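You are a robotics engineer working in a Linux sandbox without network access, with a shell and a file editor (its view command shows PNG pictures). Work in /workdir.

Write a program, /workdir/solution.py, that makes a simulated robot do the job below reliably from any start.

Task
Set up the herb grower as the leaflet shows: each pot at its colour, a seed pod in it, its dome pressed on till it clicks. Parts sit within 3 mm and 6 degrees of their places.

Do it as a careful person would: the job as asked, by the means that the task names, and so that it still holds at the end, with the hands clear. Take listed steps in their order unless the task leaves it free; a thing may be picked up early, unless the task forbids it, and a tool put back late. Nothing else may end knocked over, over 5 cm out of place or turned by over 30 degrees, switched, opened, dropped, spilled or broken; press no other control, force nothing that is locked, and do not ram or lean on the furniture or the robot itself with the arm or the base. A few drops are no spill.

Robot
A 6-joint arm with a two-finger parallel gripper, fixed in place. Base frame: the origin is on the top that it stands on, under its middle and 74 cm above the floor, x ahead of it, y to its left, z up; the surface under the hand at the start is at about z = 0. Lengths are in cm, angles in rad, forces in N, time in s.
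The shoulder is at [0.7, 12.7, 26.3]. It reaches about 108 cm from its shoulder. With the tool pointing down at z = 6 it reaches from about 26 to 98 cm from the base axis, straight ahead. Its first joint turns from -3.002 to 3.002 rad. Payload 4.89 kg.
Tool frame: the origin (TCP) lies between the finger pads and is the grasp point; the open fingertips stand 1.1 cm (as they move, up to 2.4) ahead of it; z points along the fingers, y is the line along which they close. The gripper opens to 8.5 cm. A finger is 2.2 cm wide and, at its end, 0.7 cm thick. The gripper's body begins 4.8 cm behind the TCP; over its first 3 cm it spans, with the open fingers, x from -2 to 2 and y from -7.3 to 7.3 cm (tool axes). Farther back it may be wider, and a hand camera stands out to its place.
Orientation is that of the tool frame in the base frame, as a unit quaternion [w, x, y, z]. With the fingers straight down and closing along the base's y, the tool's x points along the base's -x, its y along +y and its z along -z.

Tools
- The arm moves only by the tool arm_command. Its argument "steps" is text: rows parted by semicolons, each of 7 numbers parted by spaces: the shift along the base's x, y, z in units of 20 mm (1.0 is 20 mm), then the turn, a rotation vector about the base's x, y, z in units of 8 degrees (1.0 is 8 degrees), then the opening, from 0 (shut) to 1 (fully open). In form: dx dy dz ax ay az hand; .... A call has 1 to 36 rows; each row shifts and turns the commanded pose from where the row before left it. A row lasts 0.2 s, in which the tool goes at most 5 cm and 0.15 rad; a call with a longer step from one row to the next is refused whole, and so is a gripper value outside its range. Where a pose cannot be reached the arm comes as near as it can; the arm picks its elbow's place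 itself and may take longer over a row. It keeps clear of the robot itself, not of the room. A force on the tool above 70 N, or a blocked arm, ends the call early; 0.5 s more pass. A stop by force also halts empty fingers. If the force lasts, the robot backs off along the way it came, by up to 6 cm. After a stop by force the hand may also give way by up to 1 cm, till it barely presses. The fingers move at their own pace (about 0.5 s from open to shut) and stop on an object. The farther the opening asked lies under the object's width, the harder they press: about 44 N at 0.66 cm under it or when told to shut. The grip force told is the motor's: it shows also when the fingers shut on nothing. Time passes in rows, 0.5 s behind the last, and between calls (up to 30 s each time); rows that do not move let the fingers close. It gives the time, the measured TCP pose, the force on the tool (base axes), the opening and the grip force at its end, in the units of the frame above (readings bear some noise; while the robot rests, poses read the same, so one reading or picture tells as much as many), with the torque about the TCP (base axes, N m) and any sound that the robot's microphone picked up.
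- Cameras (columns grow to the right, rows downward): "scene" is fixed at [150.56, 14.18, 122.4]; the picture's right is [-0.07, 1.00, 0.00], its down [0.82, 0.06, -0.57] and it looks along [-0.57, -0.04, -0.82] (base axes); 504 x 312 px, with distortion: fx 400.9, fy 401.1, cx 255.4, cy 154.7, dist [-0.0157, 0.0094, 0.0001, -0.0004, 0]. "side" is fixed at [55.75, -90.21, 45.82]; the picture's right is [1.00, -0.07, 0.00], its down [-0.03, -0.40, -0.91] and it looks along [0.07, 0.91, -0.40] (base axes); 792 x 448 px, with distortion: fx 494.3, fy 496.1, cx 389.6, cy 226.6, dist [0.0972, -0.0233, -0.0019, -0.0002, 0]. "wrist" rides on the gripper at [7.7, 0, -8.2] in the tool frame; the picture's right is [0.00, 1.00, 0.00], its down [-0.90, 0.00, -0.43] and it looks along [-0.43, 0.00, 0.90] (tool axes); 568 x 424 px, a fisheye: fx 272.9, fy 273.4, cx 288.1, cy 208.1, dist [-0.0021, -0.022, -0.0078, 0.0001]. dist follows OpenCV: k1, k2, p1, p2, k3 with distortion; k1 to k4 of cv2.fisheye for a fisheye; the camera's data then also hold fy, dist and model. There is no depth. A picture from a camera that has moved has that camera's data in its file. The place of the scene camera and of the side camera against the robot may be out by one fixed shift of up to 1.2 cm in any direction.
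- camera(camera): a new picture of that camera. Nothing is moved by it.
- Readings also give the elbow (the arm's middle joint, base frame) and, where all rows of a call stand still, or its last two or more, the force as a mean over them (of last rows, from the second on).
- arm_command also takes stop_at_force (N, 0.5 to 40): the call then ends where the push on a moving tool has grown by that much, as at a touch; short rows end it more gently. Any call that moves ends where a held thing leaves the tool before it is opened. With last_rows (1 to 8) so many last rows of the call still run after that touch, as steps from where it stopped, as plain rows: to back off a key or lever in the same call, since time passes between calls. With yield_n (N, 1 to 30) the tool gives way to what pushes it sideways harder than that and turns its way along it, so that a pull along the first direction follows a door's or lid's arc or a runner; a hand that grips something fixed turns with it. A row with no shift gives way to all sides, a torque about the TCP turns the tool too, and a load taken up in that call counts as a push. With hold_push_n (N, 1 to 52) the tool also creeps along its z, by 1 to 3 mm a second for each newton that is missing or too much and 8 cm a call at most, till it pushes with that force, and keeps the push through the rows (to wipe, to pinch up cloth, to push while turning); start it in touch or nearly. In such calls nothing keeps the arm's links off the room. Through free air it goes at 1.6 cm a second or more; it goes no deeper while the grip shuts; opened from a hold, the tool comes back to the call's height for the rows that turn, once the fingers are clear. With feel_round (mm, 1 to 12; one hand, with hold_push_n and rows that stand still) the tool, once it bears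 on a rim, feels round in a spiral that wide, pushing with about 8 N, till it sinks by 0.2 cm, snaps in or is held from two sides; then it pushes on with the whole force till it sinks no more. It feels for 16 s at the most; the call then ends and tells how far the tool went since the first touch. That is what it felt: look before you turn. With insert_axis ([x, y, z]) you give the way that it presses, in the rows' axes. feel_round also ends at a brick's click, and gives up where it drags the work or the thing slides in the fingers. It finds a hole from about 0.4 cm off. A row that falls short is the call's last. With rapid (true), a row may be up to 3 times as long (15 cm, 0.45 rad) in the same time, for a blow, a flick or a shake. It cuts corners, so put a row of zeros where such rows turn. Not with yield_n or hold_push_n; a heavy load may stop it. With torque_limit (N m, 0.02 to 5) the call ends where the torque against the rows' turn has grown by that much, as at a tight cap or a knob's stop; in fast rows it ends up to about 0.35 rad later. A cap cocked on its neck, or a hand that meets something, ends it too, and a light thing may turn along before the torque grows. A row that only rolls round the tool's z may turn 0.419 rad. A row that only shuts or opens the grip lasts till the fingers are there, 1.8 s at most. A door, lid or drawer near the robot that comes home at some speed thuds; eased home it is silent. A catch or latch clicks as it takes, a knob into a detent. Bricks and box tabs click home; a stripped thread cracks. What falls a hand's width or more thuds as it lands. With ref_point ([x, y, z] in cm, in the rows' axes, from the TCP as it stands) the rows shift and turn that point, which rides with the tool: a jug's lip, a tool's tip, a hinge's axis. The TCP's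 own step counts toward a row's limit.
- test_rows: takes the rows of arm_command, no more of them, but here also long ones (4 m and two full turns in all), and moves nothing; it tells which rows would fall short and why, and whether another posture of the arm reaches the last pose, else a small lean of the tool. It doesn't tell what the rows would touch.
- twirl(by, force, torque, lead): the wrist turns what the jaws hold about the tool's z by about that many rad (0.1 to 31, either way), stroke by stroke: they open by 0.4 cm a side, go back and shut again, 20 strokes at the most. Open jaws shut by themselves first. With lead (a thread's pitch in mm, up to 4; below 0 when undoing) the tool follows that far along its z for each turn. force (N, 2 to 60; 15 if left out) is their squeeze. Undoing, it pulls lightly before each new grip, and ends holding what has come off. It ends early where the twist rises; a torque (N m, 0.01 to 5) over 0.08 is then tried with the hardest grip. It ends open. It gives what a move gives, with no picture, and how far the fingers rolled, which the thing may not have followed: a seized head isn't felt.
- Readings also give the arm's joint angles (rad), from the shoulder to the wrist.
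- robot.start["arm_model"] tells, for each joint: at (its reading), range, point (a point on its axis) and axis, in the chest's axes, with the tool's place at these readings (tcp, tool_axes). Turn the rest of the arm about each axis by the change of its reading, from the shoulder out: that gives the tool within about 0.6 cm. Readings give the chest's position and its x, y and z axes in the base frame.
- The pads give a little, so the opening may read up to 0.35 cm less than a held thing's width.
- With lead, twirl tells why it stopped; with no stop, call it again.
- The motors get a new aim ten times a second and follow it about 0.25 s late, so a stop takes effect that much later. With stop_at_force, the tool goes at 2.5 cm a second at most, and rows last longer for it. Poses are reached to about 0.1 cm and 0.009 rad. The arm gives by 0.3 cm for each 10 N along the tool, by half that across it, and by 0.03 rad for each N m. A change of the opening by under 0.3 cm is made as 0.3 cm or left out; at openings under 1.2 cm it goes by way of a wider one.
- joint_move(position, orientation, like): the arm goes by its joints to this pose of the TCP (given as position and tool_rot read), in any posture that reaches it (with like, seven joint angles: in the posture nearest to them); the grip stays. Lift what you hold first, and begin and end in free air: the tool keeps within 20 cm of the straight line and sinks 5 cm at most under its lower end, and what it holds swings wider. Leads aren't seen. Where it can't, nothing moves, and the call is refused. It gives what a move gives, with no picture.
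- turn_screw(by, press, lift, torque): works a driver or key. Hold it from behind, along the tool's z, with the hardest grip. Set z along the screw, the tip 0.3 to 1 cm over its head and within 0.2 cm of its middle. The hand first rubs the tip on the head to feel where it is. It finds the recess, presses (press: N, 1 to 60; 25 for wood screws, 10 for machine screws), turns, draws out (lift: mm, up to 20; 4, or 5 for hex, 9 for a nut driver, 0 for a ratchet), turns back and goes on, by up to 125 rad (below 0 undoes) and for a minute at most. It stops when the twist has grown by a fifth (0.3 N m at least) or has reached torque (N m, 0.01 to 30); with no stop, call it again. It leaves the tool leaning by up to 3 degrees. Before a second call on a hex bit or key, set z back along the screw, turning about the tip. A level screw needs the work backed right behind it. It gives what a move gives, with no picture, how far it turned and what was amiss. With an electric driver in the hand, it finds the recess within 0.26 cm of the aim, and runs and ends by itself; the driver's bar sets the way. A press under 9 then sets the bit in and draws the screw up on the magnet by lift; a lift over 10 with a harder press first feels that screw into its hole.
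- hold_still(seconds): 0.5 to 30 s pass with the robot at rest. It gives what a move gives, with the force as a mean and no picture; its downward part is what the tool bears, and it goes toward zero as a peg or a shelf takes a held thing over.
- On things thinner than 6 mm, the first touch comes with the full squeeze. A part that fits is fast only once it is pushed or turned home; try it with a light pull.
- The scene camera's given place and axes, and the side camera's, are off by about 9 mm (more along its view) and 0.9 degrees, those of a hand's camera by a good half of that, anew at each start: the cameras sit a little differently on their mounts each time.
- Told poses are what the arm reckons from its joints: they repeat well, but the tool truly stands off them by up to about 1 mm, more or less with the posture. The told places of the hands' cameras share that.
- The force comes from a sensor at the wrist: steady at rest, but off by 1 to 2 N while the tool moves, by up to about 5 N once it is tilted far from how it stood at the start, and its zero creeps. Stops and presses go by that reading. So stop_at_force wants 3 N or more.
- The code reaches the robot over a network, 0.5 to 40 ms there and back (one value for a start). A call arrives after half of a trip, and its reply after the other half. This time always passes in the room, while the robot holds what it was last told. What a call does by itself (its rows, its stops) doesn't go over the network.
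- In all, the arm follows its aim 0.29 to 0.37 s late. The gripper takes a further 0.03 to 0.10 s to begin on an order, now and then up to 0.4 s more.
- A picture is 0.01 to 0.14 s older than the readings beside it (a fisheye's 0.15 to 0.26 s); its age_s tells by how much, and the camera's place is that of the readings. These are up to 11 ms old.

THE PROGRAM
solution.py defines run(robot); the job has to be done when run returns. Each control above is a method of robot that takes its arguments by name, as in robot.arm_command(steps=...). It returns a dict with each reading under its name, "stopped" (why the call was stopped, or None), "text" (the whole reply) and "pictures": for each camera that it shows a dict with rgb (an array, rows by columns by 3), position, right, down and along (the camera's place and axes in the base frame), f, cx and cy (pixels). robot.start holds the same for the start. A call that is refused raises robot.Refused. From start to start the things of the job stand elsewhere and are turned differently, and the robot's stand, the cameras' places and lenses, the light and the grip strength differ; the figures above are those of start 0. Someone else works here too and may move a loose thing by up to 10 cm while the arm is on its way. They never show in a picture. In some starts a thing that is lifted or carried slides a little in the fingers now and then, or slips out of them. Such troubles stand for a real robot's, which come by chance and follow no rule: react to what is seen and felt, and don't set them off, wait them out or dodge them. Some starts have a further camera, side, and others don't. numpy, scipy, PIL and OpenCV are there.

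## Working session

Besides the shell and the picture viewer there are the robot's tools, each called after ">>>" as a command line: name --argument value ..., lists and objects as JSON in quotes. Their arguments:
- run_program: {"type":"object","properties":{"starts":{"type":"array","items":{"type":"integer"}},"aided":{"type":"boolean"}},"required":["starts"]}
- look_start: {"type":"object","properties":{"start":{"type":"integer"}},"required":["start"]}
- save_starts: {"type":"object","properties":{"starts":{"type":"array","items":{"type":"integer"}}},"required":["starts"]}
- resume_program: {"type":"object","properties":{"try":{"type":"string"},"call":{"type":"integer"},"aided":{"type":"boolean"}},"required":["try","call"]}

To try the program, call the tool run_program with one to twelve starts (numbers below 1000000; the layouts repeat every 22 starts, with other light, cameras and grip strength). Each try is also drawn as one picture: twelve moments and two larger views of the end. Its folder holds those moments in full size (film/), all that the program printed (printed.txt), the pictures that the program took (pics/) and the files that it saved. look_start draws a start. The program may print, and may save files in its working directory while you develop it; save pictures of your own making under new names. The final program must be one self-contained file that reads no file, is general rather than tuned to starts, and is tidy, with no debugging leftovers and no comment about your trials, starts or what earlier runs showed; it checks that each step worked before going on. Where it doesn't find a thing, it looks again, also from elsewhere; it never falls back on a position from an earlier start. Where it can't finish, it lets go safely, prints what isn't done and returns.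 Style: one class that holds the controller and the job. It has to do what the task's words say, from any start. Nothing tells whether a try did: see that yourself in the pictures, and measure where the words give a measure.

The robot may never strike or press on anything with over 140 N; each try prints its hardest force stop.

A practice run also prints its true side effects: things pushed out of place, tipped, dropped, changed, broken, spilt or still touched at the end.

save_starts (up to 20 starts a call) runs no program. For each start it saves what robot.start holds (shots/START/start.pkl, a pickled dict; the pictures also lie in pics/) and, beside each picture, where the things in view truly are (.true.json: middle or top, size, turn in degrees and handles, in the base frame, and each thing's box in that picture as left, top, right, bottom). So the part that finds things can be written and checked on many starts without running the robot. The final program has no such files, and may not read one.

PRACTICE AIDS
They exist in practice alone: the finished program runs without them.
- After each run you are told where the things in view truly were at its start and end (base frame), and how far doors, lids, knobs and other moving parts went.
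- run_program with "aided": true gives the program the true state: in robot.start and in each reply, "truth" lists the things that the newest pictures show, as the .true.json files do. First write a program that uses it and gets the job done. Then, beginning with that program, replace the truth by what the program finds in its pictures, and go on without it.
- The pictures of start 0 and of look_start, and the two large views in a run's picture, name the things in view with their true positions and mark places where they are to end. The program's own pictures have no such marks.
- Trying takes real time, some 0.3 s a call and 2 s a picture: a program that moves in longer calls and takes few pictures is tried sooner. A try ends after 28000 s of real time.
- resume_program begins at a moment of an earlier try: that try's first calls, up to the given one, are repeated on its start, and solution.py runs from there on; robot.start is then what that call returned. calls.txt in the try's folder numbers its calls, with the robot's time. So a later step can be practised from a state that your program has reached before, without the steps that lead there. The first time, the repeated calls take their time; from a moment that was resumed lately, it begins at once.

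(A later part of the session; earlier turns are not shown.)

```bash
cd /workdir && ls && cat src/g_job.py
```

```text
__pycache__
ba.py
build.sh
col.py
col2.py
crop.py
data.py
dev.py
dg.sh
e1.py
ed.py
ep.py
epv.py
ex1.py
exbase.py
geo.py
harness.py
lg.sh
lib.py
m2.py
m3.py
measure.py
mkexp.py
mont.py
mount2.npy
off.py
ortho.py
ov.py
ov2.py
par.sh
pics
pv.py
res.py
runs
shots
solution.py
src
st.py
start0
t1.py
t10.py
t10b.py
t11.py
t12.py
t13.py
t14.py
t15.py
t16.py
t17.py
t18.py
t19.py
t2.py
t20.py
t21.py
t22.py
t23.py
t24.py
t25.py
t26.py
t27.py
t28.py
t29.py
t3.py
t30.py
t3b.py
t4.py
t40.py
t41.py
t42.py
t43.py
t44.py
t45.py
t46.py
t47.py
t5.py
t6.py
t7.py
t8.py
t9.py
truth.py
v
x.py
x1.py
x2.py
    # ------------------------------------------------------------ choosing how to hold a part

    def ways(self, part, frame, tool_on_part, openings, rolls=(0,)):
        """Each tool pose that holds a part at this pose and can come and go freely, with its cost."""
        if part.shape.round and abs(frame[2, 2]) < 0.9:
            frame = pose(frame[:3, 3], axes(frame[:3, 2], Z))
        floor = np.clip(lowest(part.shape, frame), 0, MAT_TOP)
        ways = []
        for twin in part.kind.twins:
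            for roll in rolls:
                tool = frame @ twin @ pose(rotation=turn(Z * roll)) @ tool_on_part
                if tool[2, 2] > -0.25 or abs(tool[2, 1]) > 0.35 + abs(roll):
                    continue
                path = [tool, backed(tool, 2), backed(tool, 7), shifted(tool, 3 * Z)]
                room = self.clearance(path, hand_balls(max(openings)), [part], floor)
                if room > 0.03:
                    room = min(room, self.clearance([tool], hand_balls(min(openings)), [part], floor))
                failures = sum(np.all(np.array(distance(tool, other)) < (2, 0.4)) for other in self.shunned)
                if room > 0.03 and failures < 2:
                    cost = self.strain(tool) + 3 * abs(roll) + 2 * abs(tool[2, 1]) - min(room, 1.2) + 2 * failures
                    ways.append(Record(cost=cost, tool=tool, frame=frame @ twin, twin=twin))
        return ways

    def ways_to_put(self, part, hold, tool_on_part, targets):
        """Each way to bring a part that is held so to any of the targets, the cheapest first."""
        found = []
        for place in targets:
            frame = shifted(place.pose, hold.drop * Z * (place.rim is not None))
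            for way in self.ways(part, frame, tool_on_part, (hold.width, hold.width + LET_GO)):
                way.cost, way.target = way.cost + place.cost, place
                if place.rim is not None:
                    eye = shifted(way.tool, part.kind.depth * Z) @ self.camera_in_tool
                    way.cost += sum(hidden_by(other.shape, other.pose, place.rim[None] + 0.2 * Z, eye[:3, 3], 0)[0]
                                    for other in without(self.built, [part]))
                found.append(way)
        return sorted(found, key=lambda way: way.cost)

    def plan(self, part, frame, grips, targets):
        """The best way to take a part at this pose so that it can be brought to one of the targets, or None."""
        best = None
        for hold in grips:
            takes = self.ways(part, frame, hold.pose, (hold.width, hold.opening), hold.rolls)
            puts = takes and self.ways_to_put(part, hold, hold.pose, targets)
            if puts:
                take = min(takes, key=lambda way: way.cost)
                cost = hold.cost + take.cost + puts[0].cost
                if best is None or cost < best.cost:
                    best = Record(cost=cost, part=part, hold=hold, tool=take.tool)
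        return best

    @staticmethod
    def seat_target(step):
        return target(step.support.pose @ step.place, rim=apply(step.support.pose, step.rim))

    def stopovers(self, part, step):
        """Poses on bare table in which a part can be laid down, and what it costs to fit it from there."""
        points, room = bare_spots(self.overview, self.table, self.outline, self.stock + without(self.things, [part]))
        cells = np.argwhere(room > 2.5)[::7]
        remoteness = np.abs(np.linalg.norm((points[tuple(cells.T)] - self.shoulder)[:, :2], axis=1) - 65)
        targets = []
        for rest in part.kind.rests if len(cells) else ():
            for yaw in np.arange(8 if rest.period else 1) * np.pi / 4:
                frame = pose(rotation=turn(Z * yaw)) @ rest.pose
                frame = shifted(frame, -centre_of(part.kind.shape, frame) * (1, 1, 0))
                covered = cells[:, None] + np.round(apply(frame, part.kind.shape.skin)[:, :2] / CELL).astype(int)
                least = room[tuple(np.clip(covered, 0, np.array(room.shape) - 1).T)].min(0)
                merit = np.minimum(least, 3) - remoteness / 20
                best = merit.argmax()
                frame = shifted(frame, points[tuple(cells[best])])
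                onward = least[best] > 0.7 and self.plan(part, frame, part.kind.grips, [self.seat_target(step)])
                if onward:
                    targets.append(target(frame, onward.cost - merit[best]))
        if part.kind.name == "dome" and part.pose[2, 2] < 0:
            targets += [tipped for upright in targets for tipped in tipped_targets(upright)]
        return targets

    # ------------------------------------------------------------ taking a part and letting it go

    def holding(self):
        """Whether the part taken is still between the fingers."""
        return self.squeeze > 3 and self.gap < self.held.hold.width + 0.8

    def take(self, plan):
        """Take a part as planned, and tell whether it came along."""
        part, hold, tool = plan.part, plan.hold, plan.tool
        self.opening = hold.opening
        if not self.travel(backed(plan.tool, 7)):
            self.shunned.append(plan.tool)
            return False
        views = []
        for back, pace in ((3, 0.5), (0, 0.3)):
            views.append(self.picture())
            if not self.track(part, views):
                self.follow([backed(plan.tool, 7)], 1.5)
                self.lose(part)
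                return False
            ways = self.ways(part, part.pose, hold.pose, (hold.width, hold.opening), hold.rolls)
            ways = [way.tool for way in ways if np.all(np.array(distance(way.tool, tool)) < (1.5, 0.35))]
            if not ways:
                return False
            tool = min(ways, key=lambda way: distance(way, tool)[1])
            stopped = self.follow([backed(tool, back + 2.5), backed(tool, back)], (0.5, pace), stop_at_force=5)
            if distance(self.tool, backed(tool, back))[0] > 0.5:
                self.shunned.append(plan.tool)
                self.follow([backed(tool, 7)], 1.5)
                return False
        if stopped:
            self.follow([shifted(self.tool, 0.25 * Z)])
        part.in_hand = part.as_taken = self.centred_in_hand(hold, inverse(self.tool) @ tool)
        part.origin, part.upward = part.pose, self.tool[2, :3]
        self.set_fingers(hold.shut)
        self.held, part.shape, part.hold = part, part.kind.shape, hold
        if self.holding():
            self.follow([shifted(self.tool, max(3, part.kind.depth + 0.5) * Z)], 0.8)
        else:
            self.shunned.append(plan.tool)
        return self.holding()

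    @staticmethod
    def centred_in_hand(hold, miss):
        """How a part sits in the hand that misses its grip by this much; the closing fingers centre it."""
        return pose(miss[:3, 3] * (1, 0, 1)) @ inverse(hold.pose)

    def let_go(self):
        """Open the fingers a little and draw them back from the part."""
        part, self.held = self.held, None
        part.pose = self.tool @ part.in_hand
        self.set_fingers(max(part.hold.width, self.gap) + LET_GO)
        self.follow([backed(self.tool, 6)], 1.5)

    def lay_down(self, targets):
        """Set the held part down on the table at the best of these poses, and look how it lies."""
        part = self.held
        for way in self.ways_to_put(part, part.hold, inverse(part.in_hand), targets)[:4]:
            above, *approach = [shifted(way.tool, offset) for offset in way.target.approach]
            if self.holding() and self.travel(above):
                self.follow(approach, (0.3, 0.12), stop_at_force=way.target.force)
                self.let_go()
                self.lose(part)
                return

    # ------------------------------------------------------------ fitting a part

    def insert(self, step):
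        """Bring the held part into its seat, and tell whether it went in. If not, it is lifted well clear."""
        part = self.held
        ways = self.ways_to_put(part, part.hold, inverse(part.in_hand), [self.seat_target(step)])
        if not ways:
            return False
        above = shifted(ways[0].tool, (part.kind.depth - part.hold.drop + 5) * Z)
        if not self.travel(above):
            if self.holding():
                self.shunned.append(ways[0].tool)
            return False
        if self.lower_in(step, ways[0].twin):
            return True
        self.follow([shifted(self.tool, max(0, above[2, 3] - self.tool[2, 3]) * Z)], 1.0)
        return False

    def lower_in(self, step, twin):
        """Lower the held part from above its seat. Where it meets the rim, the hand has felt how high the part
        hangs; it looks again and tries a little aside."""
        part, depth, drop = self.held, self.held.kind.depth, self.held.hold.drop
        aside, slides, stuck = np.zeros(3), SLIDES, False

        def goal(height):
            return shifted(seat @ twin @ inverse(part.in_hand), aside + height * Z)

        def look():
            view = self.picture()
            if not self.holding():
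                return None
            self.track_held(view, slides)
            return self.track_seat(view, step)

        seat = look()
        if seat is None:
            return False
        self.follow([goal(depth + 3.5), goal(depth + 0.8)], 0.45, stop_at_force=4)
        for aside in PROBES:
            seat = look()
            if seat is None:
                return False
            self.hover(goal(depth + 0.6))
            self.clicked = False
            stopped = self.follow([goal(max(depth - 0.8, -0.5))], 0.12, stop_at_force=4)
            if not stopped or self.tool[2, 3] < goal(depth - 0.45)[2, 3]:
                path = [goal(drop)] if drop else [goal(min(0.4, depth - 0.8)), goal(-0.6)]
                self.follow(path, (0.25, 0.12)[:len(path)], stop_at_force=10)
            height = self.tool[2, 3] - goal(0)[2, 3]
            past_rim = (self.tool @ part.as_taken)[2, 3] - seat[2, 3] < depth - 0.6
            self.note("height", height, aside)
            if not self.holding():
                return False
            if height < drop + max(0.4, (depth - drop) / 3) or (past_rim and stuck):
                return True
            if not past_rim:
                frame = self.tool @ (part.in_hand if height > depth - 0.45 else part.as_taken)
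                part.in_hand = inverse(self.tool) @ shifted(frame, (seat[2, 3] + depth - frame[2, 3]) * Z)
                slides = (0,)
            stuck = past_rim
            self.follow([shifted(self.tool, (goal(depth + 0.6)[2, 3] - self.tool[2, 3]) * Z)], 0.5)
        return False

    def seated(self, part, step):
        """Look whether a part that has left the hand sits in its seat, from elsewhere too if that is in doubt."""
        name, seat, others = part.kind.name, step.support.pose @ step.place, without(self.things, [part])
        play = 0.8 if name == "lamp" else 0.4  # the lamp's weight leans the post in its socket
        trials = [(shifted(seat, rise * Z), 0.12 * bool(rise)) for rise in (0, 0.6, 1.2)]
        slack, spreads = (0.15, 0.15, 0.05, 0.03, 0.03, 0.02), (3.1, 2, 1.3, 0.9)
        views = [self.picture()]
        for more in (name == "post", True):
            if more:
                views += self.look_at(centre_of(part.shape, seat), AROUND[1:], 0.6, 26, count=2)
            found = best_fit(part.shape, trials, views, slack, spreads, others)
            part.pose = found.pose
            self.note("seated", found, seat, paint(part, views, self.table, others))
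            there = (found.score > 0.3 and paint(part, views, self.table, others) > 0.04 if part.shape.round
                     else found.score > (0.6 if name == "deck" else 0.4))
            offset = (found.pose - seat)[:3, 3]
            if there and abs(offset[2]) < 0.4 and np.linalg.norm(offset) < play and found.pose[2, 2] > 0.995:
                lean = 0.01 if name == "post" else 0.001
                snug = (0.07, 0.07, 0.005, lean, lean, 0.01)
                part.pose = fit(part.shape, seat, views, snug, spreads[1:], others).pose
                return True
        if not there:
            self.lose(part)
        return False

    def press(self, dome):
        """Press on a dome with the closed fingertips, harder and harder, and tell whether it clicked."""
        top = apply(dome.pose, DOME_HEIGHT * Z) + (fingertip(0) + 0.7) * Z
        tools = [pose(top, axes(-Z, heading(angle))) for angle in np.arange(12) * np.pi / 6]
        tools = [tool for tool in tools if self.clearance([tool], hand_balls(0), [dome]) > 0.5]
        tools.sort(key=lambda tool: distance(tool, self.tool)[1] + self.strain(tool))
        self.opening = 0.0
        if not tools or not self.travel(shifted(tools[0], 3 * Z)):
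            return False
        self.hover(pose(top, self.tool[:3, :3]))
        if not self.follow([shifted(self.tool, -1.6 * Z)], 0.15, stop_at_force=8) and not self.clicked:
            self.follow([shifted(self.tool, 5 * Z)], 1.5)
            self.lose(dome)
            return False
        for force in (20, 30, 40):
            if not self.clicked:
                self.follow([shifted(self.tool, -2 * Z)], 0.15, stop_at_force=force)
        if not self.clicked:
            self.follow([self.tool] * 10, hold_push_n=52)
        self.follow([shifted(self.tool, 4 * Z)], 1.5)
        return self.clicked

    def fetch(self, step):
        """Get a part for this step into the hand, laying it down elsewhere first where that is needed to fit it."""
        loose = without(self.known(step.name), self.built)
        if not loose:
            self.search(step.name)
            if not without(self.known(step.name), self.built):
                raise RuntimeError(f"no {step.name} was found")
            return False
        plans = [self.plan(part, part.pose, part.kind.grips, [self.seat_target(step)]) for part in loose]
        if any(plans):
            return self.take(min(filter(None, plans), key=lambda plan: plan.cost))
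        for part in loose:
            targets = self.stopovers(part, step)
            plan = self.plan(part, part.pose, part.kind.grips + part.kind.moving_grips, targets)
            if plan:
                if self.take(plan):
                    self.lay_down(targets)
                return False
        self.shunned = []
        self.lose(loose[0])
        return False

    def free_hand(self, step):
        """Lay down what the hand still holds; look for what it has lost."""
        part = self.held
        if part and self.holding():
            self.follow([self.raised(self.tool, self.carried(), 14)], 1.5)
            self.lay_down(self.stopovers(part, step) + [target(part.origin, 9.0)])
        if self.held and not self.holding():
            self.let_go()
            self.lose(part)

    def install(self, name, support, place):
        """Fit a part of this kind at a place on its support, and return it."""
        item = self.kinds[name]
        rim = np.array(place) + (LAMP_CAP + (item.depth,) if name == "lamp" else item.depth * Z)
        step = Record(name=name, support=support, place=pose(place), rim=rim, extent=20 if name == "deck" else 8)
        for _ in range(TRIES):
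            if self.held or self.fetch(step):
                part = self.held
                fitted = self.insert(step)
                if not fitted and self.holding():
                    self.find_base()
                    fitted = self.insert(step)
                over_seat = np.linalg.norm((self.tool @ part.in_hand - support.pose @ step.place)[:2, 3]) < 2
                if fitted or (over_seat and not self.holding()):
                    self.let_go()
                    if self.seated(part, step) and (name != "dome" or self.clicked or self.press(part)):
                        self.built.append(part)
                        return part
            self.free_hand(step)
        raise RuntimeError(f"the {name} could not be fitted")

    # ------------------------------------------------------------ the job

    def work(self):
        self.take_stock()
        colours = self.read_labels()
        deck = self.install("deck", self.base, (0, -1.5, 6.2))
        self.install("gauge", deck, (*GAUGE_HOLE, 0.8 - 4.95))
        pots = [self.install(name, deck, (*hole, 0.8 - 3.58)) for name, hole in zip(colours, DECK_HOLES)]
        for pot in pots:
            self.install("pod", pot, (0, 0, 0.38))
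        for pot in pots:
            self.install("dome", pot, (0, 0, 3.9))
        post = self.install("post", self.base, (*SOCKET, 7 - SOCKET_DEPTH))
        self.install("lamp", post, (-LAMP_CAP[0], -LAMP_CAP[1], POST_LENGTH - CAP_DEPTH))

    def leave(self):
        """Set down whatever is still held, and lift the hand clear."""
        if self.held:
            bottom = lowest(self.held.shape, self.tool @ self.held.in_hand)
            self.follow([shifted(self.tool, -bottom * Z)], 0.3, stop_at_force=4)
            self.let_go()
        self.follow([self.raised(self.tool, self.carried(), 36)])

    def not_done(self):
        """The parts that are not fitted yet."""
        fitted = [part.kind.name for part in self.built]
        return [name for name, item in self.kinds.items() if item.grips for _ in range(item.count - fitted.count(name))]

    def note(self, *words):
        pass


def run(robot):
    gardener = Gardener(robot)
    try:
        gardener.work()
        print("The herb grower is set up.")
    except Exception as trouble:
        print(f"Stopped: {trouble}. Not fitted: {', '.join(gardener.not_done())}.")
    finally:
        gardener.leave()
```

```bash
cd /workdir && cat st.py t42.py t47.py res.py lg.sh dg.sh build.sh
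```

```text
"""state(run,n): an offline Gardener as it stood at picture n of a logged run"""
from t10 import *
def state(run,n,S=None):
    S=S or load(run); s=S[n]; i=int(run.split('start')[1])%22
    g=Gardener(Record(start=pickle.load(open(f'/workdir/shots/{i}/start.pkl','rb'))))
    st=[x for x in pickle.load(open(f'runs/{run}/steps.pkl','rb')) if x and x['call']<=s['call']][-1]
    g.mount,g.table,g.outline,g.tool,g.gap=st['mount'],st['table'],st['outline'],s['tool'],s['gap']
    g.things=[thing(g.kinds[m],P) for m,P in s['things'] if m!='heap']; g.base=g.things[0]
    B=[st['things'][j] for j in st['built']]
    g.built=[t for t in g.things if any(m==t.kind.name and np.linalg.norm((P-t.pose)[:3,3])<1 for m,P,_ in B)]
    g.overview=[view(run,dict(S[k],mount=g.mount)) for k in sorted(S)[:13]]; g.things+=heaps(g.overview,g.table,g.things)
    g.stock=[thing(g.kinds[m],P) for m,P,_ in pickle.load(open(f'runs/{run}/steps.pkl','rb'))[0]['things'] if m!='heap']
    return g
def step_for(g,name):
    kn=lambda n:[t for t in g.built if t.kind.name.endswith(n)]
    sup,place={'deck':lambda:(g.base,(0,-1.5,6.2)),'gauge':lambda:(kn('deck')[0],(*GAUGE_HOLE,.8-4.95)),'pot':lambda:(kn('deck')[0],(*DECK_HOLES[len(kn('pot'))],.8-3.58)),
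      'pod':lambda:(kn('pot')[len(kn('pod'))],(0,0,.38)),'dome':lambda:(kn('pot')[len(kn('dome'))],(0,0,3.9)),'post':lambda:(g.base,(*SOCKET,3.5)),'lamp':lambda:(kn('post')[0],(0,-3.1,17))}[name.split()[-1]]()
    item=g.kinds[name]; rim=np.array(place)+(LAMP_CAP+(item.depth,) if name=='lamp' else item.depth*Z)
    return Record(name=name,support=sup,place=pose(place),rim=rim)
from st import *
run='022_start368'; g=state(run,127)
post=g.known('post')[0]; step=step_for(g,'post')
points,room=bare_spots(g.overview,g.table,g.outline,g.stock+without(g.things,[post]))
T=g.stopovers(post,step)
im=cv2.applyColorMap(np.uint8(np.clip(room/6,0,1)*255),cv2.COLORMAP_VIRIDIS); im[room==0]=0
im=cv2.resize(im,None,fx=2,fy=2,interpolation=cv2.INTER_NEAREST)
px=lambda p:(int((p[1]+70)/CELL*2),int((p[0]-8)/CELL*2))
for t in g.things:
    for p in apply(t.pose,t.shape.skin): cv2.circle(im,px(p),0,(0,0,255),-1)
for t in T:
    a,b=apply(t.pose,[[0,0,0],[0,0,20]]); cv2.line(im,px(a),px(b),(255,255,255),1); print(round(t.cost,2),a.round(1),b.round(1), min(room[int((p[0]-8)/CELL+.5),int((p[1]+70)/CELL+.5)] for p in apply(t.pose,post.shape.skin)))
cv2.imwrite('v/a.png',im)
from st import *
import glob
done=set()
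for run in sorted((p[5:] for p in glob.glob('runs/0[12]*') if os.path.exists(p+'/steps.pkl')),reverse=True) if (os:=__import__('os')) else ():
    i=int(run.split('start')[1])%22
    steps=[x for x in pickle.load(open(f'runs/{run}/steps.pkl','rb')) if x]
    if i in done or not steps or steps[-1]['name']!='lamp' or steps[0]['name']!='deck': continue
    S=load(run); ns=[n for n in sorted(S) if S[n]['call']>steps[-1]['call']]
    if not ns: continue
    done.add(i); g=state(run,ns[0],S); lamp=g.known('lamp')[0]
    p=g.plan(lamp,lamp.pose,lamp.kind.grips,[g.seat_target(step_for(g,'lamp'))])
    print(i,lamp.pose[:2,3].round(),p and ('cost %.1f lean %.0f family %.1f'%(p.cost,np.degrees(p.hold.lean),p.hold.cost)),flush=True)
"""res.py RUN K : solution.py that resumes RUN at its K-th install (0 deck,1 gauge,2-5 pots,6-9 pods,10-13 domes,14 post,15 lamp)"""
import sys,pickle,base64,glob,zlib,numpy as np,cv2
run,k=sys.argv[1],int(sys.argv[2]); n=int(run.split('start')[1])
S=pickle.load(open(f'runs/{run}/steps.pkl','rb')); S=dict(S[k],stock=S[0]['things'])
st=pickle.load(open(f'shots/{n%22}/start.pkl','rb')); st={a:v for a,v in st.items() if a not in('truth','text')}
w=dict(st['pictures']['wrist']); w['rgb']=None; st['pictures']={'wrist':w}
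shots=pickle.load(open(f'runs/{run}/shots.pkl','rb'))[:13]; files=sorted(glob.glob(f'runs/{run}/pics/*wrist.png'),key=lambda f:int(f.split('/')[-1].split('_')[0]))
pics=[(dict(position=s['told'][:3,3],right=s['told'][:3,0],down=s['told'][:3,1],along=s['told'][:3,2],f=s['focal'][0],fy=s['focal'][1],cx=s['centre'][0],cy=s['centre'][1],dist=s['dist']),cv2.imencode('.jpg',cv2.imread(files[s['n']]),[1,60])[1].tobytes(),s['tool'],s['gap']) for s in shots[:10]]
blob=base64.b64encode(zlib.compress(pickle.dumps((st,S,pics)))).decode()
open('solution.py','w').write(''.join(open(f).read() for f in sorted(glob.glob('src/*.py')))+open('dev.py').read()+open('harness.py').read()+(sys.argv[3] if len(sys.argv)>3 else '')+f'''
def run(robot):
    global _RESUME
    import base64,zlib
    st,S,pics=pickle.loads(zlib.decompress(base64.b64decode("{blob}"))); _RESUME=S
    p=_Proxy(robot); now=p.start; p.start=st
    g=Gardener(p); g.read(now if 'position' in now else p.hold_still(seconds=0.5)); g.opening=S['opening']; g.mount,g.table,g.outline=S['mount'],S['table'],S['outline']
    g.overview=[make_view(dict(d,rgb=cv2.imdecode(np.frombuffer(j,np.uint8),1)[...,::-1]),t,gap,g.mount) for d,j,t,gap in pics]
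    T=[None if n=='heap' else thing(g.kinds[n],P,g.kinds[n].rests[0].shape if r else None) for n,P,r in S['things']]
    g.built=[T[j] for j in S['built']]; g.base=g.built[0]; g.things=[t for t in T if t]; g.things+=heaps(g.overview,g.table,g.things)
    g.stock=[thing(g.kinds[n],P) for n,P,r in S['stock'] if n!='heap']
    g.take_stock=lambda:None; g.read_labels=lambda:['green pot','purple pot','yellow pot','red pot']
    try: g.work()
    except Exception: _w(traceback.format_exc()); print(traceback.format_exc()[-400:])
''')
print('resume',run,'at call',S['call'],S['name'])
#!/bin/bash
# lg.sh run from-regex count [nth] [width]: compact log
sed -E "s/\|?joints allow a turn[^]]*\]\|?//; s/mean force: [^]]*\]//; s/the force on the tool changed by as much as was asked.*/FORCE/; s/'stop_at_force'/saf/; s/^ *[0-9.]+ //; s/stops so far[^|]*\|?//; s/  +/ /g" runs/$1/log.txt | grep -v "travel.*True\|track_base.*True\|install ->\|take -> True\|insert -> True\|let_go\|>> insert" | awk -v p="$2" -v s="${4:-1}" '$0~p{k++} k>=s' | head -${3:-40} | cut -c1-${5:-170}
#!/bin/bash
# dg.sh run... : one-line digest per run
for r in "$@"; do echo "== $r $(tail -1 runs/$r/log.txt | cut -c1-14)"; awk '
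/>> install/{n=$5; printf " | %s:", substr(n,1,4)}
/note height/{printf " h%s", $5}
/>> lose/{printf " LOSE"} />> lay_down/{printf " LAY"} />> find_base/{printf " FB"} />> press/{printf " P"} />> search/{printf " S"}
/take -> False/{printf " take!"} /note base fit0.[012]/{printf " base!"} /seated .*-> False/{printf " seat!"} /travel.*-> False/{printf " trav!"}
/heard/{match($0,/heard: [a-z, ]*/); printf " (%s)", substr($0,RSTART+7,RLENGTH-7)}
/stopped/&&!/changed by as much/{printf " STOP@%s",$2}
/Error/{printf " %s",$0}
END{print ""}' runs/$r/log.txt; done
#!/bin/bash
# ./build.sh -> development build with logging; ./build.sh final -> the plain program
cd /workdir; cat src/*.py > solution.py
if [ "$1" = final ]; then python3 - <<'P'
import re
s=open('solution.py').read()
s=s.replace('\n    def note(self, *words):\n        pass\n','')
s=re.sub(r'(?m)^ *(self\.note\(|part\.terms =).*\n','',s); s=re.sub(r'\n{4,}','\n\n\n',s)
open('solution.py','w').write(s)
P
else cat dev.py >> solution.py; fi; python3 -m py_compile solution.py && wc -l solution.py
```

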